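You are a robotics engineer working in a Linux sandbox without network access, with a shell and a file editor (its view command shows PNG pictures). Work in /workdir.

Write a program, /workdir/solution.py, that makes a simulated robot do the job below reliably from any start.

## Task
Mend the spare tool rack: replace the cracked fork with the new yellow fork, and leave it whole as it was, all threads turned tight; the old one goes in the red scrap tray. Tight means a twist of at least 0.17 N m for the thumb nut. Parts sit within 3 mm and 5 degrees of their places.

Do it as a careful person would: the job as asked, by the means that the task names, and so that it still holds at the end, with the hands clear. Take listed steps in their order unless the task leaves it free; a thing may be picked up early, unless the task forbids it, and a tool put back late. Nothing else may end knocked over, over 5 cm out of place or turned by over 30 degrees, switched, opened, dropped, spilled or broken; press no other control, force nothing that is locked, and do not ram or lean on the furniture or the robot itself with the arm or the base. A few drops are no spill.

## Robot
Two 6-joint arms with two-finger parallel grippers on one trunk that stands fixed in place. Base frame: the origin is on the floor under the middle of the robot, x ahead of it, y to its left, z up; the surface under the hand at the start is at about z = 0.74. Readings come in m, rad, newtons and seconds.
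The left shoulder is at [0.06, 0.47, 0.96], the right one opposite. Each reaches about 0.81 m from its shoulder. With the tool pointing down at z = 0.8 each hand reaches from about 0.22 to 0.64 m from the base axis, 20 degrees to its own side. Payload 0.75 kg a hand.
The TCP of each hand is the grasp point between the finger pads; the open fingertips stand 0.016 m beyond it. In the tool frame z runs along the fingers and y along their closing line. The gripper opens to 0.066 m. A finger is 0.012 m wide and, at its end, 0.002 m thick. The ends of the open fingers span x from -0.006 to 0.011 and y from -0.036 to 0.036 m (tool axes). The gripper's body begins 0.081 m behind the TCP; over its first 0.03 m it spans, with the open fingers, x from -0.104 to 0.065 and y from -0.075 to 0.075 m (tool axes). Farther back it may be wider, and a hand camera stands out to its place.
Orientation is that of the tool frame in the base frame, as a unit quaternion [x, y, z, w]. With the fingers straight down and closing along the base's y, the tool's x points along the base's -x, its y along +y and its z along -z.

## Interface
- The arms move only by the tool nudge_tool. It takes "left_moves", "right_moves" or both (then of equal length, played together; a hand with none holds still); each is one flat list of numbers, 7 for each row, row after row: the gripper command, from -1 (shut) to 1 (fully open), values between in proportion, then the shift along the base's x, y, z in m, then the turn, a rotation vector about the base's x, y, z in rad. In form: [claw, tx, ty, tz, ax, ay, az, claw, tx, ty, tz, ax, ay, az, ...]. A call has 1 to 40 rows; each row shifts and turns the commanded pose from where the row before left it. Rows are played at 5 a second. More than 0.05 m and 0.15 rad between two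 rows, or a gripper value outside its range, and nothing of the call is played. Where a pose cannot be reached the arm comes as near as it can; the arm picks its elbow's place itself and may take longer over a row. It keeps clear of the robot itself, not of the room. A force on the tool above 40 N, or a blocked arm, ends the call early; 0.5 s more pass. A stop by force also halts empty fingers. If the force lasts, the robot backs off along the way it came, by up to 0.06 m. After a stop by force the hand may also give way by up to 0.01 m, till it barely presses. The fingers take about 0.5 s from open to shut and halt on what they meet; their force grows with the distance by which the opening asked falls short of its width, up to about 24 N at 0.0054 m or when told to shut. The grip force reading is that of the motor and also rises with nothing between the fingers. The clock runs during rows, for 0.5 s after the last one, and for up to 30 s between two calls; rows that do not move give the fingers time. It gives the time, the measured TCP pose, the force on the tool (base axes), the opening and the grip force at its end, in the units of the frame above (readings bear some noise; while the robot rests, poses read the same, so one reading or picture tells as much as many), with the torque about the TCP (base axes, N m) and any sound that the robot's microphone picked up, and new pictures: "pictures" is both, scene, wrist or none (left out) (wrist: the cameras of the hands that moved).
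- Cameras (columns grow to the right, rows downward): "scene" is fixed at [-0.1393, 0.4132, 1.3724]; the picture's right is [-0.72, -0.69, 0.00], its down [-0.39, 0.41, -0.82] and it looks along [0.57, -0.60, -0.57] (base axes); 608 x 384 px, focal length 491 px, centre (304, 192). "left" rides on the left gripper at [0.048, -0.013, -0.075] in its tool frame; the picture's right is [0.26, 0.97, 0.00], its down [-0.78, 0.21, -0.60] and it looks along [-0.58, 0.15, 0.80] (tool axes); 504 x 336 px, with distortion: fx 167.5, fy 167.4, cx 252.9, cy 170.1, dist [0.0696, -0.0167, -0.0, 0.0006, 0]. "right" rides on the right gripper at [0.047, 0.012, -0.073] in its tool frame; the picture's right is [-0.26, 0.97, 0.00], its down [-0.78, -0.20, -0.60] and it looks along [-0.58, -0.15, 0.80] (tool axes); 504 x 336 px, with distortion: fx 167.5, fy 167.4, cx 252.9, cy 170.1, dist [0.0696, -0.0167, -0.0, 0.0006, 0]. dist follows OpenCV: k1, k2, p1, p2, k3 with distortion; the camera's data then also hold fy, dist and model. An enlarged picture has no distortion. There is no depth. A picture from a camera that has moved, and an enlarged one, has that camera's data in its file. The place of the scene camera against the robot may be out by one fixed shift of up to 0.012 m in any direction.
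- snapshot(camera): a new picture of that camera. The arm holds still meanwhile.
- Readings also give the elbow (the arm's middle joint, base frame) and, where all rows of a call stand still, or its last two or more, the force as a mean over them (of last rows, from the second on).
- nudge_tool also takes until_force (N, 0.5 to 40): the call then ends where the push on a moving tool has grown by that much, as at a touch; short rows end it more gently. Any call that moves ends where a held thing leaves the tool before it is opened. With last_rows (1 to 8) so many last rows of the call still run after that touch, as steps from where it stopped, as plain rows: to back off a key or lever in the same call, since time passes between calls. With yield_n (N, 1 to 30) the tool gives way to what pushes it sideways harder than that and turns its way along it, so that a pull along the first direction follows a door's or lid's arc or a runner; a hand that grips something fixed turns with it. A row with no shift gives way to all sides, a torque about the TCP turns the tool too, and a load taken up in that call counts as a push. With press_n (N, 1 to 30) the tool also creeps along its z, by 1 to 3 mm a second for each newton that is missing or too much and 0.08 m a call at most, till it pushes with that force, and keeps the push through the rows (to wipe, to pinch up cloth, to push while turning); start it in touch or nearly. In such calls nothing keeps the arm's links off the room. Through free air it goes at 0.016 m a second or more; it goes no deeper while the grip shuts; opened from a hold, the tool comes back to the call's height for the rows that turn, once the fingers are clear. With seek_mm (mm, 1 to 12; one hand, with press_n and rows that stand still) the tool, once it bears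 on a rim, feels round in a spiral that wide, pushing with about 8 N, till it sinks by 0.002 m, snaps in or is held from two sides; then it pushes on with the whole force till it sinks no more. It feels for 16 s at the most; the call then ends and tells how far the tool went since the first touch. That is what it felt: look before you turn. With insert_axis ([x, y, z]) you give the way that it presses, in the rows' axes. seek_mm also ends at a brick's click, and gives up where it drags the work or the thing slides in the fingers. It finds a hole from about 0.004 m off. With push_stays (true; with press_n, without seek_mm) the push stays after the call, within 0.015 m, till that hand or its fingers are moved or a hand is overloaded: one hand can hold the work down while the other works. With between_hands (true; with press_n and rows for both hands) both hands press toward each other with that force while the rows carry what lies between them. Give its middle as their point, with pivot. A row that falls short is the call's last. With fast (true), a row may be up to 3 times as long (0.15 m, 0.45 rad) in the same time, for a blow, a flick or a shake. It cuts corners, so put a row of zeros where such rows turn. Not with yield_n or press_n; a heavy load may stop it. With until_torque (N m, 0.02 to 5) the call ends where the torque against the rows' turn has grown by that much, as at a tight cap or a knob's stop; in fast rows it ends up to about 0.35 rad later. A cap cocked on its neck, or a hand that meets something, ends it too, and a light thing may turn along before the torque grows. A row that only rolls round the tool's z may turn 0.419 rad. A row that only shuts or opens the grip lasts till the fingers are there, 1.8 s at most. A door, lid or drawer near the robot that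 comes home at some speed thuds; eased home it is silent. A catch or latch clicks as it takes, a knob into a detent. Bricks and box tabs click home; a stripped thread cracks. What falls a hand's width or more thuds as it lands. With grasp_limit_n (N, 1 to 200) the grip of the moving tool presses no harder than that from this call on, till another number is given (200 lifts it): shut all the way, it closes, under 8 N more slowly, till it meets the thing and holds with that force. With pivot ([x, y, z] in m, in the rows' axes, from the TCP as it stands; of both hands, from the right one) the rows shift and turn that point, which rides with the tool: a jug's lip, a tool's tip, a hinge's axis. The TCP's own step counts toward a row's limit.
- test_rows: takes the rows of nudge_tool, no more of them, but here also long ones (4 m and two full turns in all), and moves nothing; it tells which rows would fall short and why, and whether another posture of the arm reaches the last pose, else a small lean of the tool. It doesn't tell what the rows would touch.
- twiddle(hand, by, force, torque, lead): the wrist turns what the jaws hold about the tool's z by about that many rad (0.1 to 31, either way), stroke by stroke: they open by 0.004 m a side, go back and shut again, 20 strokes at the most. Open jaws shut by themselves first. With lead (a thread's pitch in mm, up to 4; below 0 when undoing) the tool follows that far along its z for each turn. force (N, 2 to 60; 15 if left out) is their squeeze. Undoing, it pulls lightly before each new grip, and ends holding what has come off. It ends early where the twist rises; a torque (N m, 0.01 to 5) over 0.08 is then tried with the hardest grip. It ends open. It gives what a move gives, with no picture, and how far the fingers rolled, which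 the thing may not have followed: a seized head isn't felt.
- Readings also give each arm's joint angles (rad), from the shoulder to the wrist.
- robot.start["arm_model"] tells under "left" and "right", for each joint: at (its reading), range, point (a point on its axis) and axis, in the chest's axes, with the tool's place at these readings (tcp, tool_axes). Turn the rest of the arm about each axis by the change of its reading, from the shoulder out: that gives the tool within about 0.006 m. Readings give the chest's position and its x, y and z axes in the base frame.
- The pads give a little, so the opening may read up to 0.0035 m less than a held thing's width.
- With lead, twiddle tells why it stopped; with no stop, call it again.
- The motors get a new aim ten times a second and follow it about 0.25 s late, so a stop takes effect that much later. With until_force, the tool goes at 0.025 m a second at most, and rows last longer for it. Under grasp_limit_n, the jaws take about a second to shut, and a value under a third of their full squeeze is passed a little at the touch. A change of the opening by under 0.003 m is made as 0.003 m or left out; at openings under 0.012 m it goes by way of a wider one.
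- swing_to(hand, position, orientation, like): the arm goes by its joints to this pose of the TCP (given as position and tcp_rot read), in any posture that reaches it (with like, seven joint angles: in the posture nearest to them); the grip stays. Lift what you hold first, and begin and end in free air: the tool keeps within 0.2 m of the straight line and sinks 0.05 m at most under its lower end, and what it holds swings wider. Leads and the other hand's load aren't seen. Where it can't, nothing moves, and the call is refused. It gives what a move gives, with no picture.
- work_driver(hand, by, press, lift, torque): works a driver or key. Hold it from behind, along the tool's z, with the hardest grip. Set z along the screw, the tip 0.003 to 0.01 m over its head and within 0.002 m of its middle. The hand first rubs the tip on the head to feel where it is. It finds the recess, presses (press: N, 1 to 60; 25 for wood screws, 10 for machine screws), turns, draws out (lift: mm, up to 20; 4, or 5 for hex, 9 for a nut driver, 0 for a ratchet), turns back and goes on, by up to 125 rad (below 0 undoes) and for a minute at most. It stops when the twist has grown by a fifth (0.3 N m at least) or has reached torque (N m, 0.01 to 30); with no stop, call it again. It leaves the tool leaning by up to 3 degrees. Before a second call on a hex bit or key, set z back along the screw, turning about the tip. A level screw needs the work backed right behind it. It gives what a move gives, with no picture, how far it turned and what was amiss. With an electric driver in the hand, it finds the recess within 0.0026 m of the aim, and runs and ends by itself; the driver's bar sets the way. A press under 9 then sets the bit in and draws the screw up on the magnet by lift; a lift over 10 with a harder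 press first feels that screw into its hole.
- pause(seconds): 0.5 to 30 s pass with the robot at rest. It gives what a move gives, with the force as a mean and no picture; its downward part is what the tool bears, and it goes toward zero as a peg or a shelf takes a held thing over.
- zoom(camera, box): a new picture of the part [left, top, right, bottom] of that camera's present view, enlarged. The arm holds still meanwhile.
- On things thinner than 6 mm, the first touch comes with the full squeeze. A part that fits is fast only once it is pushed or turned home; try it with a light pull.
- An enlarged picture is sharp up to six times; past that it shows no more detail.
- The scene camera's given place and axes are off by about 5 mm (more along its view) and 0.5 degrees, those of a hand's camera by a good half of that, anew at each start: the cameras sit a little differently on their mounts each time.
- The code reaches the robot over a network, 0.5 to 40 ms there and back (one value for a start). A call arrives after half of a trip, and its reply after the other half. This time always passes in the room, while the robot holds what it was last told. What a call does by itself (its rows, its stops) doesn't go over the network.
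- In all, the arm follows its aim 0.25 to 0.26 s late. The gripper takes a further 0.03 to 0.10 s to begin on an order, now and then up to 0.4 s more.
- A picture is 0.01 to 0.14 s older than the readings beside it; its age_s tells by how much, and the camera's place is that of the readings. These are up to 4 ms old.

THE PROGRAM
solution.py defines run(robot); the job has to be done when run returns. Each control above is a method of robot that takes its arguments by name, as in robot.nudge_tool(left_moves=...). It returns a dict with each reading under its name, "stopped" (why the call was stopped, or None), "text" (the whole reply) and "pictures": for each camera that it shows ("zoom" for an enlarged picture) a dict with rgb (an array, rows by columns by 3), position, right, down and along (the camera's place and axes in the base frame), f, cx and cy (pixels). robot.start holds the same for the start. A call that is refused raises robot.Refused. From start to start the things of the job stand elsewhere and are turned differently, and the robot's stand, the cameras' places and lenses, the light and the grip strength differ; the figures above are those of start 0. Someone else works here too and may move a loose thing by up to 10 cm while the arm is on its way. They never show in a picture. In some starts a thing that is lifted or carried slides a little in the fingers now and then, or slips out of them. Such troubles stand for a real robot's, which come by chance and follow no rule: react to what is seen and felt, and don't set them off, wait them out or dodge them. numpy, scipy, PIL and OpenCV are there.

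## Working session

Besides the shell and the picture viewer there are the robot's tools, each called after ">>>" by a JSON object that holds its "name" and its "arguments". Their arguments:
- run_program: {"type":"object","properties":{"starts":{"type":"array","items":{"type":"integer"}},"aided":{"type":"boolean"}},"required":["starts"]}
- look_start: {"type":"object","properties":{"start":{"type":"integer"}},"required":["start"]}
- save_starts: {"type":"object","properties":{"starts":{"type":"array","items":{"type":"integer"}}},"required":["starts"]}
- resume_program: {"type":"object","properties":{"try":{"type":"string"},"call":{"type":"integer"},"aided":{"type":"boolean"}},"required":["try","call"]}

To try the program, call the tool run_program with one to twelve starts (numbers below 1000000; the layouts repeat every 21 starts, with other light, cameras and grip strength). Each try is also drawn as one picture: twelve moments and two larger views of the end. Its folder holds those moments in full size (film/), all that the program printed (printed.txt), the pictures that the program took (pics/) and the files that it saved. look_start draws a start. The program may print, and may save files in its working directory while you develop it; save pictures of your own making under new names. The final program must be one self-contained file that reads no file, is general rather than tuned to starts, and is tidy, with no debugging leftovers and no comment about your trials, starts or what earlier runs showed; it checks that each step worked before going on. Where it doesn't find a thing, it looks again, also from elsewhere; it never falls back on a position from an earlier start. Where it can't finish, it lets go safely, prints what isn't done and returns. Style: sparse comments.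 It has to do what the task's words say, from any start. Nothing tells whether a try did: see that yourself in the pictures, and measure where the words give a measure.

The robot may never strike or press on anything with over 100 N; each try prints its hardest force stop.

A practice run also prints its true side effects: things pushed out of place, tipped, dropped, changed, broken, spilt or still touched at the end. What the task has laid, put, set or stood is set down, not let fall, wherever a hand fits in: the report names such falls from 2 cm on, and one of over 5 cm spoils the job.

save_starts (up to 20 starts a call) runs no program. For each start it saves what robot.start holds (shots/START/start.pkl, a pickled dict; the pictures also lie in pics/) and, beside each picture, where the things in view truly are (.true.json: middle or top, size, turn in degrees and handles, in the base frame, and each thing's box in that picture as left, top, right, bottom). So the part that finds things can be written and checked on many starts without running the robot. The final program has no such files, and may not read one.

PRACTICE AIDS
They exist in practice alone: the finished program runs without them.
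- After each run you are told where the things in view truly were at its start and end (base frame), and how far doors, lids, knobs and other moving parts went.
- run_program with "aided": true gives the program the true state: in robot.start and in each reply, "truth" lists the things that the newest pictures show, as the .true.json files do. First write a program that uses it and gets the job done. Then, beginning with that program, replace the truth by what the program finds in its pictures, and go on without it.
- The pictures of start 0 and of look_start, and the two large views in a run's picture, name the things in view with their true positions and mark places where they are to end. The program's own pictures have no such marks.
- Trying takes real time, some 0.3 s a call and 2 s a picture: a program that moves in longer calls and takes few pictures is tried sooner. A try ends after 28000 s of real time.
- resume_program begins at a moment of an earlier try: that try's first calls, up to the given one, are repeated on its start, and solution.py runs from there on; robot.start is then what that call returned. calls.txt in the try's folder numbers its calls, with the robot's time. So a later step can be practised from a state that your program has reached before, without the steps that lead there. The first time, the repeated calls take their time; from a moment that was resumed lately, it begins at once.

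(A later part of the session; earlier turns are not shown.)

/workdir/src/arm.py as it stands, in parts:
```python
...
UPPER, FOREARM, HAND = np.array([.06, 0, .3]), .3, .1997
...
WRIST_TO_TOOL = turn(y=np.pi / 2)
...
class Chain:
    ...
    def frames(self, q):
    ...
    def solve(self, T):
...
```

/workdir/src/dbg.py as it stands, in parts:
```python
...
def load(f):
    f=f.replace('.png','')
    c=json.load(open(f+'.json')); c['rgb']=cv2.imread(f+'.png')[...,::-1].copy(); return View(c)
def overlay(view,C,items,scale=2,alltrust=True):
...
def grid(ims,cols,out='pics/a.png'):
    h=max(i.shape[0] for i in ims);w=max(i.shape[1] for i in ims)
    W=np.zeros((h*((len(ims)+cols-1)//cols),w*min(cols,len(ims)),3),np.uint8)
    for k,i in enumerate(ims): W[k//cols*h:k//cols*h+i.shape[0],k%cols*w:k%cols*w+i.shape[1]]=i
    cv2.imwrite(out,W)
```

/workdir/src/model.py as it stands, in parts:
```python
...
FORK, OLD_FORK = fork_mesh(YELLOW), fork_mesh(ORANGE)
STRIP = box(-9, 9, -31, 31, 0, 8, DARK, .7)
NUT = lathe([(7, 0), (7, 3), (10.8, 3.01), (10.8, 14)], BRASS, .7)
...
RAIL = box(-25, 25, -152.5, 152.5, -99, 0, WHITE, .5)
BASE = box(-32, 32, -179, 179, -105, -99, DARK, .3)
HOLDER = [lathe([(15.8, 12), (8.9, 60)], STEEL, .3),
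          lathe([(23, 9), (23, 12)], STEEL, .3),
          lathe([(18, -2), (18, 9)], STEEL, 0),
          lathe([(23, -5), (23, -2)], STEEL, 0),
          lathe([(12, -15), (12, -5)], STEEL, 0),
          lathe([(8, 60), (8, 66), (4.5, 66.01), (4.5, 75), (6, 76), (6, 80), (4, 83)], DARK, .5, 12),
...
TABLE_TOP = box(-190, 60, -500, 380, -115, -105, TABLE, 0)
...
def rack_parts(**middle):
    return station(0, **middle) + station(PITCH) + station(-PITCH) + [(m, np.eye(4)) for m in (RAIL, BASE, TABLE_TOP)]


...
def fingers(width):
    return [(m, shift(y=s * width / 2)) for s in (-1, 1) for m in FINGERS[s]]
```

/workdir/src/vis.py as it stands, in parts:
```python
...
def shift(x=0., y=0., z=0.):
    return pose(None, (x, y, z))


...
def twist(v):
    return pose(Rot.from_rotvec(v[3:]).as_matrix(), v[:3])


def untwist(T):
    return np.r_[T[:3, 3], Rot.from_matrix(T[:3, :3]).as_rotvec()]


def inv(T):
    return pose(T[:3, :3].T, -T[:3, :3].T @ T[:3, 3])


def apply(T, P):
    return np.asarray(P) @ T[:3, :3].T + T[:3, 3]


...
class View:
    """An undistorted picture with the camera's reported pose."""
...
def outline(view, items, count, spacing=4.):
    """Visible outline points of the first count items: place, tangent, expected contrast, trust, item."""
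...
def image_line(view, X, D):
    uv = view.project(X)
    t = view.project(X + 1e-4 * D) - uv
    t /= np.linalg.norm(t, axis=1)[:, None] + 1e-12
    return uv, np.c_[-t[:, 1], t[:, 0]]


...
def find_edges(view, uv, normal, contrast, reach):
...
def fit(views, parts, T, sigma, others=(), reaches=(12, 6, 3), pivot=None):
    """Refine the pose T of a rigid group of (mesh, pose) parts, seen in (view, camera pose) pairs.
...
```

```bash
cd /workdir; cat > /tmp/an4.py <<'EOF'
import sys,pickle; sys.path.insert(0,'src')
from eye import *
np.set_printoptions(precision=2, suppress=True, linewidth=170)
def skew(p): return np.array([[0,-p[2],p[1]],[p[2],0,-p[0]],[-p[1],p[0],0]])
def ad(T): R=T[:3,:3]; return np.block([[R,skew(T[:3,3])@R],[np.zeros((3,3)),R]])
AX=[5,4,4,3,4,3]
def feats(c,q,use):
    F=c.frames(q); T=F[-1]; F=F[:5]+[T@inv(WRIST_TO_TOOL)@shift(-HAND)]
    A=[ad(inv(T)@f) for f in F]; J=np.array([A[j][:,AX[j]] for j in range(6)]).T
    cols=[J*.02, ad(inv(T)@shift(.45,0,.85))*np.array([.0004]*3+[.003]*3), np.diag([.001]*3+[.006]*3)]
    # gravity torque
    pts=[(1,F[1][:3,3]*.5+F[2][:3,3]*.5,.8),(2,F[2][:3,3]*.4+F[3][:3,3]*.6,.7),(5,apply(T,[0,0,-.13]),.9)]
    tau=np.array([sum(m*9.81*np.cross(p-F[j][:3,3],[0,0,-1])@F[j][:3,AX[j]-3] for k,p,m in pts if k>=j) for j in range(6)])
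    if 'geo' in use: cols+=[a*np.array([.001]*3+[.004]*3) for a in A]
    if 'geot' in use: cols+=[a[:,:3]*.001 for a in A]
    if 'geor' in use: cols+=[a[:,3:]*.004 for a in A]
    if 'tau' in use: cols+=[J*tau*np.array([0,.003,.005,.02,.02,0])]
    if 'sgn' in use: cols+=[J*np.sign(tau)*np.array([0,0,0,.01,.01,0])]
    if 'lin' in use: cols+=[J*(q-np.array([1,.5,1,0,1.2,.8]))*.01]
    if 'h1' in use: cols+=[J*np.sin(q)*.01,J*np.cos(q)*.01]
    if 'h2' in use: cols+=[J*np.sin(2*q)*.005,J*np.cos(2*q)*.005]
    return np.hstack(cols)
for use in ('','tau','tau sgn','geo','geot','geor','lin','h1','h1 h2','geo tau','geo lin','geo h1','geo tau h1 h2 sgn'):
  line='%-20s'%use
  for st in '07':
    out=pickle.load(open(f'/tmp/fit{st}.pkl','rb'))
    for h in ('left','right'):
        c=Chain(h); D=[o for o in out if o[0]==h and o[4]>.6]
        P=[feats(c,o[1],use.split()) for o in D]; e=[untwist(inv(o[2])@o[3]) for o in D]; W=[o[5].copy() for o in D]; W=[np.linalg.inv(w*.25) for w in W]
        Hs=[p.T@w@p for p,w in zip(P,W)]; gs=[p.T@w@y for p,w,y in zip(P,W,e)]
        H=sum(Hs)+np.eye(P[0].shape[1]); g=sum(gs)
        r=np.array([e[i]-P[i]@np.linalg.solve(H-Hs[i],g-gs[i]) for i in range(len(D))])
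        line+=' | %.2f mm %.2f deg'%(1000*np.sqrt((r[:,:3]**2).sum(1).mean()),np.degrees(np.sqrt((r[:,3:]**2).sum(1).mean())))
        if use=='tau': print(np.linalg.solve(H,g))
  print(line)
EOF
python3 /tmp/an4.py
```

```text
                     | 2.41 mm 0.90 deg | 1.70 mm 0.56 deg | 1.64 mm 0.43 deg | 2.18 mm 0.75 deg
[ 0.45  0.3  -0.19 -0.72  0.5  -0.44  3.48 -3.74  1.04 -0.17 -0.46 -1.24 -0.62  0.05 -1.12  0.21  0.06 -0.13  0.    0.02  0.43 -0.55 -0.33  0.  ]
[-0.08 -0.02  0.73  0.87 -0.39  0.98 -3.29 -3.5   0.54  1.2   4.12 -1.36  3.92 -5.05 -2.24 -1.48  0.64  0.29  0.    0.08 -0.9   0.25  0.46  0.  ]
[ 1.06  0.68 -0.51 -1.21  3.44 -0.56  7.74 -7.69  0.23  0.1   3.77 -4.62 -0.56  1.3   0.1   0.69  1.26 -0.17  0.   -0.19 -0.17 -0.09 -0.03  0.  ]
[ 0.2   0.1   0.95 -0.18 -0.25 -1.17 -0.66 -0.47  0.37  1.2   2.61 -0.9  -0.09 -3.53  5.75  0.5   0.73 -0.35  0.   -0.06 -0.9  -0.04  0.22  0.  ]
tau                  | 2.35 mm 0.89 deg | 1.65 mm 0.54 deg | 1.69 mm 0.44 deg | 2.16 mm 0.75 deg
tau sgn              | 2.40 mm 0.88 deg | 1.65 mm 0.54 deg | 1.71 mm 0.46 deg | 2.16 mm 0.75 deg
geo                  | 2.42 mm 0.90 deg | 1.61 mm 0.53 deg | 1.50 mm 0.46 deg | 2.11 mm 0.74 deg
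geot                 | 2.35 mm 0.89 deg | 1.63 mm 0.53 deg | 1.69 mm 0.47 deg | 2.14 mm 0.74 deg
geor                 | 2.43 mm 0.92 deg | 1.62 mm 0.54 deg | 1.42 mm 0.42 deg | 2.12 mm 0.74 deg
lin                  | 2.37 mm 0.89 deg | 1.65 mm 0.54 deg | 1.70 mm 0.50 deg | 2.20 mm 0.76 deg
h1                   | 2.36 mm 0.89 deg | 1.66 mm 0.53 deg | 1.51 mm 0.45 deg | 2.17 mm 0.75 deg
h1 h2                | 2.36 mm 0.88 deg | 1.67 mm 0.53 deg | 1.44 mm 0.42 deg | 2.17 mm 0.75 deg
geo tau              | 2.35 mm 0.89 deg | 1.59 mm 0.53 deg | 1.47 mm 0.47 deg | 2.11 mm 0.74 deg
geo lin              | 2.38 mm 0.88 deg | 1.59 mm 0.52 deg | 1.50 mm 0.47 deg | 2.14 mm 0.75 deg
geo h1               | 2.37 mm 0.88 deg | 1.58 mm 0.51 deg | 1.37 mm 0.44 deg | 2.11 mm 0.74 deg
geo tau h1 h2 sgn    | 2.43 mm 0.86 deg | 1.59 mm 0.51 deg | 1.36 mm 0.41 deg | 2.11 mm 0.75 deg
```

```bash
cd /workdir; python3 - <<'EOF'
s=open('/tmp/an4.py').read()
s=s[:s.index("for use in")]
s+='''
for use in ('','way','way tau','way geo','way h1','way geo tau h1 h2 sgn'):
  line='%-20s'%use
  for st in '07':
    out=pickle.load(open(f'/tmp/fit{st}.pkl','rb')); rack,_,logs=pickle.load(open(f'runs/011_start{st}/log.pkl','rb'))
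    for h in ('left','right'):
        c=Chain(h); D=[(o,l) for o,l in zip([o for o in out if o[0]==h],logs[h]) if o[4]>.6]
        P=[feats(c,o[1],use.split()) for o,l in D]
        if 'way' in use: P=[np.c_[p,p[:,:6]*np.sign(l[4]-l[0])*.5] for p,(o,l) in zip(P,D)]
        L=[l for o,l in D]; D=[o for o,l in D]
        e=[untwist(inv(o[2])@o[3]) for o in D]; W=[o[5].copy() for o in D]; W=[np.linalg.inv(w*.25) for w in W]
        Hs=[p.T@w@p for p,w in zip(P,W)]; gs=[p.T@w@y for p,w,y in zip(P,W,e)]
        H=sum(Hs)+np.eye(P[0].shape[1]); g=sum(gs)
        r=np.array([e[i]-P[i]@np.linalg.solve(H-Hs[i],g-gs[i]) for i in range(len(D))])
        rr=np.array([ad(inv(rack)@o[3])@x for o,x in zip(D,r)])
        line+=' | %.2f mm %.2f deg (%.2f)'%(1000*np.sqrt((r[:,:3]**2).sum(1).mean()),np.degrees(np.sqrt((r[:,3:]**2).sum(1).mean())),1000*np.sqrt((rr[:,:3]**2).sum(1).mean()))
        if use=='way': print(np.linalg.solve(H,g)[-6:]*10)
        if use=='' and st=='0' and h=='left':
            for o,x,y in zip(D,r,rr): print(o[1],x*1000,y*1000)
  print(line)
'''
open('/tmp/an5.py','w').write(s)
EOF
python3 /tmp/an5.py
```

```text
[0.88 0.68 0.78 0.11 1.25 0.61] [-1.05  0.49  0.1   0.41  4.74 -2.95] [ 0.27  0.3  -0.13  0.43  5.49  1.03]
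[ 1.24  0.26  1.54 -0.66  1.06  1.17] [  4.18  -2.63  -1.72 -13.56 -27.55   2.99] [  0.1    0.01   2.74   4.67 -30.25   3.84]
[ 1.04  0.75  0.63 -0.06  1.45  0.66] [-0.91  0.45  0.17  2.4   6.35 -2.23] [-0.1   0.1  -0.62 -0.28  7.11  0.65]
[ 1.08  0.75  0.57 -0.21  1.74  0.48] [-2.31  0.84  0.39  5.35 13.46  2.13] [-0.02 -0.12 -1.38  2.63 14.36 -1.13]
[ 1.14  0.36  1.39 -0.43  0.71  0.53] [-0.03 -0.97  0.35 -5.97  3.16  2.8 ] [-0.18  0.49  0.22  6.59 -2.37  2.13]
[ 1.06  0.84  0.46 -0.45  1.74  0.98] [-2.29  0.24  0.13  2.3  13.83  0.62] [-0.18 -0.18  0.22 -2.73 13.76  0.44]
[ 1.05  0.55  0.91 -0.07  1.59  0.74] [-1.2  -0.42  0.78 -2.38  6.16  1.39] [ 0.19 -0.23 -1.42  4.15  5.18 -1.2 ]
[ 1.12  0.63  0.87 -0.47  1.46  0.37] [-0.21  0.5   1.24  6.78  2.91  6.05] [-0.18 -0.22 -1.42  0.1   7.09 -6.39]
[ 0.92  0.74  0.63 -0.22  1.71  0.4 ] [-2.11  1.    0.41  8.46 11.48  1.59] [ 0.09 -0.41 -0.38 -2.05 14.18 -0.71]
[ 0.97  0.73  0.67 -0.29  1.72  1.08] [-1.74 -0.05 -0.55  0.23 14.44 -0.1 ] [-0.49 -0.22  0.35 -2.82 14.06  1.75]
[ 1.26  0.27  1.51 -0.71  1.06  1.1 ] [  2.93  -3.13  -1.67 -16.38 -18.43   1.52] [ -0.1    0.28   2.08   5.88 -23.04   6.73]
[ 0.95  0.14  1.73  0.07  0.6  -0.51] [-0.73  1.02 -0.93  4.31  3.18 -3.23] [-0.15  0.48  0.63  1.68  5.97  0.82]
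[ 1.28  0.86  0.55 -0.68  1.77  0.77] [  4.57   0.16  -0.83  -4.02 -35.35  -2.08] [  1.1   -0.6    2.83  -5.73 -32.84 -12.59]
[ 1.29  0.76  0.7  -0.57  1.63  1.7 ] [  3.74   2.56  -0.6   20.1  -24.39  -0.81] [  0.7   -1.1    2.45  -4.96 -30.47  -6.82]
[ 0.92  0.72  0.67 -0.05  1.6   0.62] [-1.15 -0.19  0.41 -0.5   8.69 -0.56] [-0.19 -0.08 -0.73  2.83  8.25  0.2 ]
[ 1.11  0.28  1.56 -0.49  0.74  0.04] [ 0.26  0.06 -1.04  4.81  1.28  4.58] [-1.07  0.5   0.36  2.94  3.12 -5.23]
[ 1.34  0.65  0.95 -0.78  1.46  2.09] [-1.34 -1.55  0.62 -9.76  8.34 -2.97] [-0.22  0.14 -0.79 -1.12 12.28  4.65]
[ 1.17  0.6   0.97 -0.57  1.52  1.78] [-2.75 -0.47 -0.39 -3.02 19.76 -2.12] [-0.8  -0.46  0.4  -9.62 17.64  0.65]
[ 1.01  0.38  1.31 -0.04  0.96 -0.47] [ 0.01  1.62 -0.56 11.58 -0.72 -0.59] [-0.26 -0.17 -0.19 -1.3  10.75 -4.21]
[ 0.93  0.27  1.54 -0.13  0.57 -0.54] [ 0.26  0.56 -0.17  2.88 -0.81 -4.84] [-0.31  0.04  0.06 -2.65  4.72  1.73]
[ 1.14  0.58  1.02 -0.44  1.16  1.93] [-1.01 -0.47  0.21 -7.37  7.6  -4.66] [-0.68  0.34 -0.69 -1.27 11.19  2.65]
[ 0.92  0.49  1.13 -0.04  1.07  0.59] [-1.31  0.34  0.26  2.07  7.23 -1.95] [ 0.21 -0.11 -0.22  0.17  7.76 -0.47]
[ 1.15  0.7   0.86 -0.67  1.19  1.6 ] [-2.25 -0.6   0.83 -5.87 14.32 -2.83] [-0.27  0.12  0.17 -0.77 15.69  0.99]
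[ 1.08  0.39  1.26 -0.23  1.01  0.41] [0.43 0.39 0.22 3.63 0.29 3.28] [-0.12 -0.17 -0.54 -0.96  1.32 -4.62]
[ 0.94  0.5   1.05  0.05  1.38 -0.89] [-0.35  1.51 -1.07  8.71  2.49 -1.16] [ 0.06  0.22  0.39  4.52  7.93 -0.12]
[ 0.97  0.34  1.34 -0.22  1.18  1.86] [-2.07 -0.52 -0.31 -3.88 16.64 -3.74] [ -0.67  -0.43   0.3  -10.32  14.08  -1.07]
[ 1.16  0.42  1.35 -0.8   1.19  0.61] [-0.33  1.62  1.27 13.22  3.28  4.74] [-0.47  0.06 -0.68 -2.23 12.06 -7.6 ]
[ 1.01  0.57  0.95 -0.07  1.3   1.38] [-2.09 -0.79 -0.02 -4.46 13.26 -6.6 ] [-0.22  0.08 -0.85 -1.66 15.08  3.02]
[ 1.    0.57  0.91 -0.17  1.6   0.97] [-0.22  0.33  0.46  2.48  1.45 -0.06] [ 0.04 -0.07 -0.43 -2.45  1.47 -0.26]
[ 1.03  0.15  1.73 -0.32  0.61  0.22] [ 0.23 -0.55 -0.03  0.3   0.46  2.33] [-0.56 -0.16 -0.21  1.31 -0.51 -1.93]
[ 0.83  0.2   1.72  0.06  0.47 -0.51] [-0.86 -0.08 -1.7  -4.33  6.03 -4.04] [-0.3   1.11  1.42  4.27  0.98  7.23]
[ 1.02  0.83  0.5  -0.3   1.75  0.73] [-0.74  0.07  0.46 -0.85  7.75  1.13] [-0.26  0.36 -0.77  2.61  7.43  0.41]
[ 1.1   0.75  0.68 -0.16  1.36  1.27] [-0.58 -1.35  0.74 -9.22  5.45 -1.89] [-0.29 -0.01 -0.45  7.44  7.54  2.46]
[ 1.08  0.77  0.73 -0.66  1.6   2.45] [-1.09 -0.45 -0.03 -4.67  9.07 -3.66] [-0.4  -0.5   0.83 -9.41  5.37  0.08]
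[ 1.19  0.27  1.59 -0.62  0.74  1.92] [  4.39   2.64  -1.32  17.67 -29.04   6.35] [  0.19   0.46   2.36  -4.29 -34.1    3.83]
[ 0.94  0.35  1.32 -0.23  0.99  1.61] [-1.93 -0.77  0.23 -5.92 12.47 -6.46] [-0.42 -0.1   0.01 -3.94 14.66  1.31]
                     | 2.41 mm 0.90 deg (1.27) | 1.70 mm 0.56 deg (0.76) | 1.64 mm 0.43 deg (1.28) | 2.18 mm 0.75 deg (0.97)
[ 0.16  0.02 -0.06 -0.03  0.08 -0.27]
[-0.03 -0.03 -0.16  0.05  0.07  0.12]
[ 0.09 -0.2   1.04  0.06  0.39  0.94]
[-0.08 -0.21 -0.3  -0.21  0.21 -0.25]
way                  | 2.42 mm 0.91 deg (1.29) | 1.70 mm 0.56 deg (0.77) | 1.61 mm 0.47 deg (1.30) | 2.19 mm 0.75 deg (0.98)
way tau              | 2.37 mm 0.90 deg (1.22) | 1.65 mm 0.54 deg (0.76) | 1.69 mm 0.47 deg (1.46) | 2.18 mm 0.75 deg (0.97)
way geo              | 2.43 mm 0.91 deg (1.32) | 1.60 mm 0.53 deg (0.76) | 1.41 mm 0.46 deg (1.15) | 2.11 mm 0.74 deg (0.97)
way h1               | 2.37 mm 0.89 deg (1.21) | 1.65 mm 0.53 deg (0.79) | 1.57 mm 0.45 deg (1.25) | 2.18 mm 0.76 deg (1.02)
way geo tau h1 h2 sgn | 2.43 mm 0.86 deg (1.23) | 1.60 mm 0.51 deg (0.75) | 1.39 mm 0.41 deg (1.00) | 2.11 mm 0.76 deg (1.01)
```

```bash
cd /workdir; cat > /tmp/an6.py <<'EOF'
import sys,pickle; sys.path.insert(0,'src')
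from eye import *
from dbg import *
rack,data,logs=pickle.load(open(f'runs/011_start0/log.pkl','rb'))
out=pickle.load(open('/tmp/fit0.pkl','rb'))
parts=rack_parts(fork=OLD_FORK); ims=[]
d=data[0]; v=View(d['pic']); loc=inv(d['read'])@v.T
K,s,_=fit([(v,loc)],fingers(d['w']),np.eye(4),[.004]*3+[.003]*3,reaches=(24,12,6,3,3),pivot=loc); mount=inv(K)
for i in (12,9):
    d=data[i+1]; v=View(d['pic']); loc=inv(d['read'])@v.T
    ims.append(overlay(v,out[i][3]@mount@loc,[(m,rack@L) for m,L in parts],3)[:600])
grid(ims,1)
EOF
python3 /tmp/an6.py
```

```text
(no output)
```

View /workdir/pics/a.png

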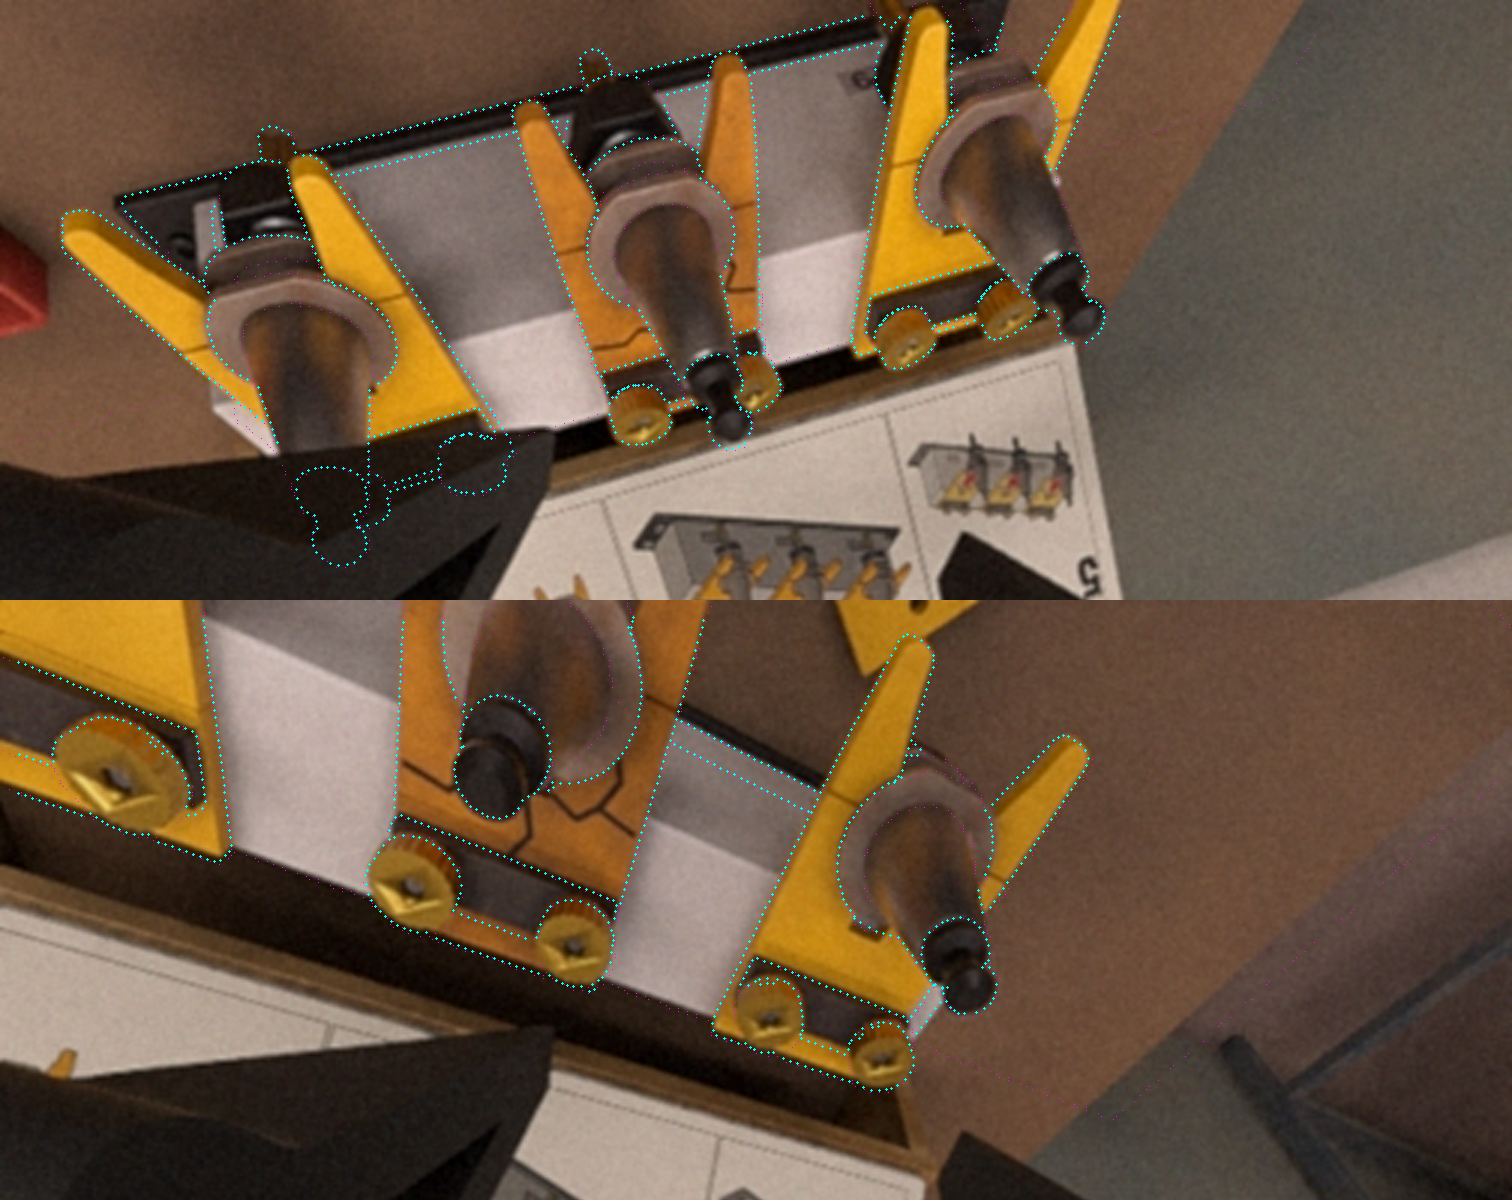

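```bash
cd /workdir; cat > /tmp/an1.py <<'EOF'
import sys,pickle; sys.path.insert(0,'src')
from eye import *
np.set_printoptions(precision=1, suppress=True, linewidth=170)
st=sys.argv[1]
if len(sys.argv)>2: RAIL.trust=BASE.trust=0
rack,data,logs=pickle.load(open(f'runs/011_start{st}/log.pkl','rb'))
parts=rack_parts(fork=OLD_FORK); out=[]
exec(open('/tmp/an4.py').read().split('for use in')[0].split('\n',3)[3])
for d in data:
    v=View(d['pic']); loc=inv(d['read'])@v.T
    if d['tag']=='fingers':
        K,s,_=fit([(v,loc)],fingers(d['w']),np.eye(4),[.004]*3+[.003]*3,reaches=(24,12,6,3,3),pivot=loc); mount=inv(K); H=np.eye(18); g=np.zeros(18); c=Chain(d['h']); continue
    P=feats(c,d['q'],[])*np.r_[[1]*6,[5]*6,[2]*6]
    T=d['read']@twist(P@np.linalg.solve(H,g))
    for sig,re in (([.008]*3+[.06]*3,(30,20,12,6,3) if H[0,0]<50 else (12,6,3)),([.008]*3+[.06]*3,(6,4,3))):
        G,s,sd=fit([(v,T@mount@loc)],parts,rack,sig,[(m,T@L) for m,L in fingers(d['w'])],re,inv(rack)@T)
        T=twist(untwist(rack@inv(G)@T))
    if s>.6: W=np.linalg.inv(sd); H+=P.T@W@P; g+=P.T@W@untwist(inv(d['read'])@T)
    out.append((d['h'],d['q'],d['read'],T,s,sd,mount))
pickle.dump(out,open(f'/tmp/fit{st}.pkl','wb'))
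print(st,np.array([o[4] for o in out]).round(2).tolist())
EOF
export OMP_NUM_THREADS=1; python3 /tmp/an1.py 0 x & python3 /tmp/an1.py 7 x; wait; python3 /tmp/an5.py | tail -11;  python3 /tmp/an4.py | grep deg
```

```text
0 [0.87, 0.8, 0.84, 0.86, 0.74, 0.86, 0.88, 0.82, 0.86, 0.89, 0.79, 0.8, 0.84, 0.8, 0.85, 0.72, 0.8, 0.83, 0.79, 0.77, 0.83, 0.83, 0.76, 0.79, 0.82, 0.9, 0.72, 0.89, 0.83, 0.73, 0.73, 0.82, 0.86, 0.78, 0.81, 0.94, 0.76, 0.86, 0.82, 0.8, 0.83, 0.82, 0.87, 0.8, 0.75, 0.8, 0.86, 0.83, 0.76, 0.82, 0.78, 0.87, 0.86, 0.7, 0.82, 0.84, 0.84, 0.84, 0.75, 0.76, 0.72, 0.87, 0.84, 0.77, 0.75, 0.81, 0.79, 0.84, 0.72, 0.85, 0.82, 0.83]
7 [0.28, 0.86, 0.94, 0.88, 0.89, 0.91, 0.87, 0.88, 0.88, 0.89, 0.88, 0.83, 0.88, 0.88, 0.89, 0.85, 0.96, 0.94, 0.78, 0.9, 0.9, 0.85, 0.84, 0.85, 0.94, 0.89, 0.88, 0.82, 0.85, 0.94, 0.89, 0.91, 0.87, 0.9, 0.9, 0.91, 0.84, 0.86, 0.76, 0.91, 0.9, 0.92, 0.84, 0.82, 0.82, 0.92, 0.87, 0.82, 0.86, 0.8, 0.92, 0.88, 0.88, 0.91, 0.87, 0.86, 0.87, 0.91, 0.85, 0.91, 0.89, 0.87, 0.87, 0.93, 0.88, 0.93, 0.79, 0.87, 0.92, 0.87, 0.91, 0.85]
[ 0.94  0.35  1.32 -0.23  0.99  1.61] [-1.08 -0.44  0.17 -3.36  6.27 -5.18] [-0.11 -0.04 -0.01 -2.45  8.1   2.43]
                     | 1.38 mm 0.45 deg (0.68) | 1.68 mm 0.54 deg (0.77) | 1.57 mm 0.42 deg (1.04) | 1.22 mm 0.40 deg (0.68)
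[ 0.16 -0.22 -0.24 -0.03  0.03 -0.51]
[-0.01 -0.05 -0.18  0.06  0.06  0.17]
[ 0.21 -0.07  0.53  0.09  0.58  0.8 ]
[ 0.02 -0.3  -0.31  0.05  0.19 -0.01]
way                  | 1.38 mm 0.44 deg (0.69) | 1.68 mm 0.54 deg (0.78) | 1.56 mm 0.43 deg (1.05) | 1.21 mm 0.40 deg (0.68)
way tau              | 1.36 mm 0.45 deg (0.70) | 1.61 mm 0.52 deg (0.77) | 1.60 mm 0.43 deg (1.09) | 1.17 mm 0.39 deg (0.65)
way geo              | 1.41 mm 0.45 deg (0.70) | 1.59 mm 0.51 deg (0.77) | 1.46 mm 0.42 deg (1.02) | 1.14 mm 0.37 deg (0.65)
way h1               | 1.36 mm 0.43 deg (0.69) | 1.62 mm 0.51 deg (0.80) | 1.51 mm 0.44 deg (0.93) | 1.18 mm 0.38 deg (0.68)
way geo tau h1 h2 sgn | 1.41 mm 0.42 deg (0.74) | 1.57 mm 0.49 deg (0.77) | 1.33 mm 0.41 deg (0.85) | 1.14 mm 0.37 deg (0.66)
                     | 1.38 mm 0.45 deg | 1.68 mm 0.54 deg | 1.57 mm 0.42 deg | 1.22 mm 0.40 deg
tau                  | 1.37 mm 0.46 deg | 1.61 mm 0.52 deg | 1.59 mm 0.42 deg | 1.17 mm 0.39 deg
tau sgn              | 1.38 mm 0.45 deg | 1.61 mm 0.52 deg | 1.58 mm 0.42 deg | 1.16 mm 0.39 deg
geo                  | 1.40 mm 0.45 deg | 1.59 mm 0.52 deg | 1.49 mm 0.42 deg | 1.14 mm 0.37 deg
geot                 | 1.39 mm 0.45 deg | 1.62 mm 0.52 deg | 1.58 mm 0.44 deg | 1.13 mm 0.37 deg
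geor                 | 1.39 mm 0.45 deg | 1.59 mm 0.52 deg | 1.44 mm 0.40 deg | 1.18 mm 0.38 deg
lin                  | 1.34 mm 0.43 deg | 1.63 mm 0.51 deg | 1.60 mm 0.46 deg | 1.23 mm 0.40 deg
h1                   | 1.35 mm 0.43 deg | 1.62 mm 0.51 deg | 1.52 mm 0.45 deg | 1.17 mm 0.38 deg
h1 h2                | 1.36 mm 0.43 deg | 1.64 mm 0.51 deg | 1.47 mm 0.45 deg | 1.16 mm 0.38 deg
geo tau              | 1.41 mm 0.46 deg | 1.58 mm 0.51 deg | 1.48 mm 0.44 deg | 1.15 mm 0.37 deg
geo lin              | 1.38 mm 0.44 deg | 1.56 mm 0.50 deg | 1.47 mm 0.45 deg | 1.18 mm 0.38 deg
geo h1               | 1.35 mm 0.42 deg | 1.56 mm 0.49 deg | 1.37 mm 0.42 deg | 1.14 mm 0.36 deg
geo tau h1 h2 sgn    | 1.40 mm 0.42 deg | 1.57 mm 0.48 deg | 1.35 mm 0.41 deg | 1.14 mm 0.36 deg
```

```bash
cd /workdir; cat > /tmp/an7.py <<'EOF'
import sys,pickle; sys.path.insert(0,'src')
from eye import *
from collections import defaultdict
exec(open('/tmp/an4.py').read().split('for use in')[0].split('\n',3)[3])
np.set_printoptions(precision=2, suppress=True, linewidth=170)
parts=rack_parts(fork=OLD_FORK)
names={id(FORK):'fork',id(OLD_FORK):'fork',id(STRIP):'strip',id(NUT):'nut',id(RAIL):'rail',id(BASE):'base',id(TABLE_TOP):'t'}
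for i,m in enumerate(HOLDER): names[id(m)]='holder%d'%i
G=defaultdict(list)
for st in '07':
    rack,data,logs=pickle.load(open(f'runs/011_start{st}/log.pkl','rb')); data=[d for d in data if d['tag']=='rack']
    out=pickle.load(open(f'/tmp/fit{st}.pkl','rb'))
    for h in ('left','right'):
        c=Chain(h); D=[(o,d) for o,d in zip(out,data) if o[0]==h and o[4]>.6]
        P=[feats(c,o[1],['tau'])*np.r_[[1]*6,[1]*6,[1]*6,[1]*6] for o,d in D]
        H=sum(p.T@np.linalg.inv(o[5]*.25)@p for p,(o,d) in zip(P,D))+np.eye(24); g=sum(p.T@np.linalg.inv(o[5]*.25)@untwist(inv(o[2])@o[3]) for p,(o,d) in zip(P,D))
        x=np.linalg.solve(H,g); print(st,h,x)
        for p,(o,d) in zip(P,D):
            T=o[2]@twist(p@x); v=View(d['pic']); C=T@o[6]@inv(d['read'])@v.T
            items=[(m,inv(C)@rack@L) for m,L in parts]+[(m,inv(C)@T@L) for m,L in fingers(d['w'])]
            ol=outline(v,items,len(parts))
            uv,n=image_line(v,ol[:,:3],ol[:,3:6]); s,w=find_edges(v,uv,n,ol[:,6:8],7)
            X=ol[:,:3]; dP=v.f/X[:,2:]*np.c_[n,-(n*X[:,:2]).sum(1)/X[:,2]]
            for Xi,di,si,wi,k in zip(X,dP,s,w,ol[:,9].astype(int)):
                if wi<.5: continue
                A=inv(items[k][1]); pt=apply(A,Xi)*1000; nn=A[:3,:3]@di; sc=np.linalg.norm(nn); nn=nn/sc; r=si/sc*1000
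                nm=names[id(parts[k][0])]
                if nm in('rail','base','strip'):
                    lim={'rail':150,'base':175,'strip':30}[nm]
                    if abs(pt[1])<lim: G[nm,'X',round(pt[0]),round(pt[2])].append((nn[0],nn[2],r))
                    else: G[nm,'Y',round(abs(pt[1])),round(pt[2]/20)*20].append((nn[1]*np.sign(pt[1]),nn[2],r))
                elif nm=='fork':
                    if abs(pt[1])>30 and -95<pt[0]<24: G[nm,'side',round(pt[0]/30)*30,round(pt[2]/9)*9].append((nn[1]*np.sign(pt[1]),nn[2],r))
                    elif pt[0]>24 or pt[0]<-99: G[nm,'end',round(pt[0]),round(pt[2]/9)*9].append((nn[0],nn[2],r))
                    elif pt[0]<-76 and abs(pt[1])<23: G[nm,'in',round(pt[0]/15)*15,round(pt[2]/9)*9].append((nn[1]*np.sign(pt[1]),nn[2],r))
                else:
                    rad=np.hypot(pt[0],pt[1]); G[nm,'R',round(rad/3)*3,round(pt[2]/4)*4 if nm!='holder0' else round(pt[2]/16)*16].append(((nn[0]*pt[0]+nn[1]*pt[1])/rad,nn[2],r))
for k in sorted(G):
    a=np.array(G[k])
    if len(a)<120: continue
    w=np.ones(len(a)); 
    for _ in range(20):
        x=np.linalg.solve((a[:,:2].T*w)@a[:,:2]+np.eye(2)*2,(a[:,:2].T*w)@a[:,2]); r=a[:,2]-a[:,:2]@x; w=1/(1+(r/.8)**2)
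    print(k,len(a),x,'mad %.2f'%np.median(abs(r)),'raw %.2f'%np.median(a[:,2]),'n',a[:,:2].mean(0),a[:,:2].std(0))
EOF
python3 /tmp/an7.py
```

```text
0 left [ 0.47  0.23  0.05 -0.75  0.36 -0.45  2.17 -2.13  0.33  0.81  1.3  -1.33 -0.97 -0.   -0.07  0.11  0.5  -0.14  0.   -0.04  0.28 -0.32 -0.16  0.  ]
0 right [-0.08 -0.04  0.74  0.88 -0.4   0.98 -3.31 -3.55  0.53  1.24  4.35 -1.28  3.89 -4.95 -2.1  -1.4   0.68  0.29  0.    0.09 -0.9   0.26  0.49  0.  ]
7 left [ 1.06  0.76 -0.48 -1.25  3.52 -0.62  8.67 -8.58 -0.04  0.15  3.94 -5.31 -0.29  1.57 -0.18  0.89  0.97 -0.19  0.   -0.25 -0.2  -0.18 -0.06  0.  ]
7 right [ 0.19  0.32  0.76 -0.15 -0.26 -1.13 -1.45 -1.53  0.34  0.97  3.37 -0.6  -0.22 -3.51  5.52  0.54  0.95 -0.34  0.   -0.18 -0.81 -0.2   0.17  0.  ]
('base', 'X', -32, -105) 1993 [-5.39 -0.25] mad 0.33 raw 5.07 n [-0.92 -0.37] [0.04 0.11]
('fork', 'end', -100, 0) 508 [0.12 0.22] mad 0.32 raw -0.16 n [-0.94 -0.23] [0.05 0.17]
('fork', 'end', -100, 9) 290 [-0.16 -0.24] mad 0.32 raw 0.14 n [-0.92  0.01] [0.08 0.04]
('fork', 'end', 25, 9) 2981 [0.06 0.21] mad 0.26 raw 0.16 n [0.75 0.55] [0.14 0.2 ]
('fork', 'in', -90, 0) 1250 [0.48 1.13] mad 0.31 raw -0.94 n [-0.84 -0.43] [0.11 0.22]
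('fork', 'in', -90, 9) 877 [-0.08 -0.87] mad 0.29 raw -0.22 n [-0.89  0.33] [0.09 0.21]
('fork', 'in', -75, 0) 582 [0.06 1.33] mad 0.39 raw -0.72 n [-0.85 -0.42] [0.1  0.22]
('fork', 'in', -75, 9) 447 [-0.54 -0.89] mad 0.26 raw 0.11 n [-0.88  0.33] [0.09 0.21]
('fork', 'side', -90, 0) 1187 [0.4  0.34] mad 0.46 raw 0.29 n [ 0.91 -0.33] [0.09 0.21]
('fork', 'side', -90, 9) 1445 [ 0.5  -0.57] mad 0.28 raw 0.16 n [0.87 0.43] [0.11 0.22]
('fork', 'side', -60, 0) 2088 [-0.27 -1.24] mad 0.34 raw 0.05 n [ 0.92 -0.32] [0.08 0.2 ]
('fork', 'side', -60, 9) 2136 [-0.17 -0.36] mad 0.39 raw -0.25 n [0.9  0.37] [0.1  0.21]
('fork', 'side', -30, 0) 2022 [-0.28 -0.25] mad 0.22 raw -0.19 n [ 0.92 -0.32] [0.08 0.19]
('fork', 'side', -30, 9) 1602 [-0.24 -2.18] mad 0.30 raw -0.82 n [0.92 0.3 ] [0.1  0.21]
('fork', 'side', 0, 0) 1699 [-0.32 -0.64] mad 0.23 raw -0.08 n [ 0.92 -0.33] [0.08 0.18]
('fork', 'side', 0, 9) 423 [-0.54 -2.14] mad 0.31 raw -1.25 n [0.88 0.38] [0.12 0.24]
('fork', 'side', 30, 0) 480 [-0.36 -0.62] mad 0.21 raw -0.10 n [ 0.91 -0.36] [0.08 0.17]
('holder0', 'R', 9, 48) 515 [-0.39 -0.06] mad 0.44 raw -0.42 n [0.99 0.14] [0. 0.]
('holder0', 'R', 9, 64) 213 [-0.39 -0.03] mad 0.55 raw -0.38 n [0.99 0.14] [0.   0.01]
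('holder0', 'R', 12, 32) 694 [-0.74 -0.11] mad 0.80 raw -0.77 n [0.99 0.14] [0. 0.]
('holder0', 'R', 12, 48) 686 [-0.46 -0.07] mad 0.62 raw -0.48 n [0.99 0.14] [0. 0.]
('holder1', 'R', 24, 8) 3011 [0.63 1.29] mad 0.37 raw 0.11 n [ 0.91 -0.34] [0.09 0.21]
('holder1', 'R', 24, 12) 3526 [ 0.71 -1.57] mad 0.44 raw 0.24 n [0.94 0.28] [0.06 0.18]
('holder5', 'R', 3, 72) 125 [-0.6  0. ] mad 0.50 raw -0.64 n [0.99 0.  ] [0.01 0.  ]
('holder5', 'R', 3, 84) 524 [-0.12 -1.43] mad 0.41 raw -1.06 n [0.7 0.7] [0.1 0.1]
('holder5', 'R', 6, 72) 139 [-0.52 -0.  ] mad 0.46 raw -0.50 n [ 0.99 -0.  ] [0.01 0.  ]
('holder5', 'R', 6, 76) 368 [-0.44  0.24] mad 0.36 raw -0.47 n [ 0.92 -0.3 ] [0.1  0.24]
('holder5', 'R', 6, 80) 1460 [-0.33 -0.78] mad 0.38 raw -0.51 n [0.93 0.28] [0.07 0.22]
('holder5', 'R', 9, 60) 2208 [0.11 0.79] mad 0.28 raw -0.24 n [ 0.87 -0.41] [0.12 0.24]
('holder5', 'R', 9, 64) 1009 [-0.4  -1.66] mad 0.35 raw -0.62 n [0.95 0.18] [0.08 0.23]
('holder5', 'R', 9, 68) 354 [-0.42 -1.46] mad 0.38 raw -0.90 n [0.89 0.36] [0.11 0.23]
('holder6', 'R', 18, -44) 620 [1.25 2.28] mad 0.67 raw 0.27 n [ 0.92 -0.35] [0.07 0.17]
('holder6', 'R', 18, -40) 550 [0.9  1.87] mad 0.83 raw 0.16 n [ 0.92 -0.31] [0.07 0.21]
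('nut', 'R', 6, 0) 1524 [ 2.69 -0.31] mad 0.41 raw 2.25 n [ 0.77 -0.62] [0.09 0.12]
('nut', 'R', 12, 4) 4878 [-0.16 -2.02] mad 0.43 raw 0.72 n [ 0.86 -0.43] [0.11 0.25]
('nut', 'R', 12, 8) 252 [0.49 0.  ] mad 0.63 raw 0.52 n [ 1. -0.] [0. 0.]
('nut', 'R', 12, 12) 2525 [ 0.91 -0.34] mad 0.54 raw 0.57 n [0.84 0.41] [0.14 0.3 ]
('nut', 'R', 12, 16) 2375 [ 0.96 -0.41] mad 0.44 raw 0.50 n [0.79 0.56] [0.13 0.2 ]
('rail', 'X', -25, -99) 986 [-7.64 -0.66] mad 0.66 raw 7.07 n [-0.91 -0.4 ] [0.04 0.1 ]
('rail', 'Y', 152, 0) 145 [ 1.89 -0.95] mad 0.22 raw 1.08 n [0.84 0.45] [0.08 0.21]
('rail', 'Y', 153, 0) 155 [ 1.89 -0.98] mad 0.26 raw 1.28 n [0.85 0.43] [0.09 0.21]
('strip', 'X', -9, 0) 4344 [ 0.   -0.17] mad 0.23 raw 0.10 n [-0.83 -0.54] [0.08 0.12]
('strip', 'X', 9, 8) 1499 [-0.75 -3.38] mad 0.39 raw -2.61 n [0.78 0.61] [0.08 0.11]
('strip', 'Y', 31, 0) 1577 [-0.49 -0.87] mad 0.36 raw -0.24 n [ 0.87 -0.18] [0.13 0.28]
```

```bash
cd /workdir; cat > /tmp/an8.py <<'EOF'
import sys,pickle; sys.path.insert(0,'src')
from eye import *
from dbg import *
np.set_printoptions(precision=2, suppress=True, linewidth=170)
ims=[]
for st in '07':
    rack,data,logs=pickle.load(open(f'runs/011_start{st}/log.pkl','rb'))
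    for d in data:
        if d['tag']!='fingers': continue
        v=View(d['pic']); loc=inv(d['read'])@v.T
        K,s,C=fit([(v,loc)],fingers(d['w']),np.eye(4),[.004]*3+[.003]*3,reaches=(24,12,6,3,3),pivot=loc); mount=inv(K)
        print(st,d['h'],s,untwist(mount)*1000,np.diag(C)**.5*1000,loc[:3,3]*1000,loc[:3,2],d['w'])
        ims.append(overlay(v,mount@loc,fingers(d['w']),1.5))
grid(ims,2)
EOF
python3 /tmp/an8.py
```

```text
0 left 0.9571428571428572 [ 4.74 -0.42 -6.76  1.05 -0.07 -1.87] [0.31 0.31 0.26 2.88 2.89 2.1 ] [ 47.17 -12.44 -74.37] [-0.58  0.15  0.8 ] 0.0659
0 right 0.948905109489051 [ 1.36  5.   -4.52 -1.27 -0.06  1.44] [0.32 0.32 0.27 2.92 2.91 2.04] [ 51.44   7.94 -75.87] [-0.58 -0.15  0.8 ] 0.0659
7 left 0.9927007299270073 [ 2.18 -3.07 -1.42 -0.03  0.18  0.28] [0.31 0.29 0.22 2.84 2.84 1.65] [ 47.95 -11.25 -74.53] [-0.58  0.15  0.8 ] 0.066
7 right 0.5104895104895105 [-3.51  3.03 -3.26  0.03 -0.27 -0.07] [0.38 0.45 0.8  2.92 2.94 2.68] [ 51.92   8.11 -77.3 ] [-0.58 -0.15  0.8 ] 0.066
```

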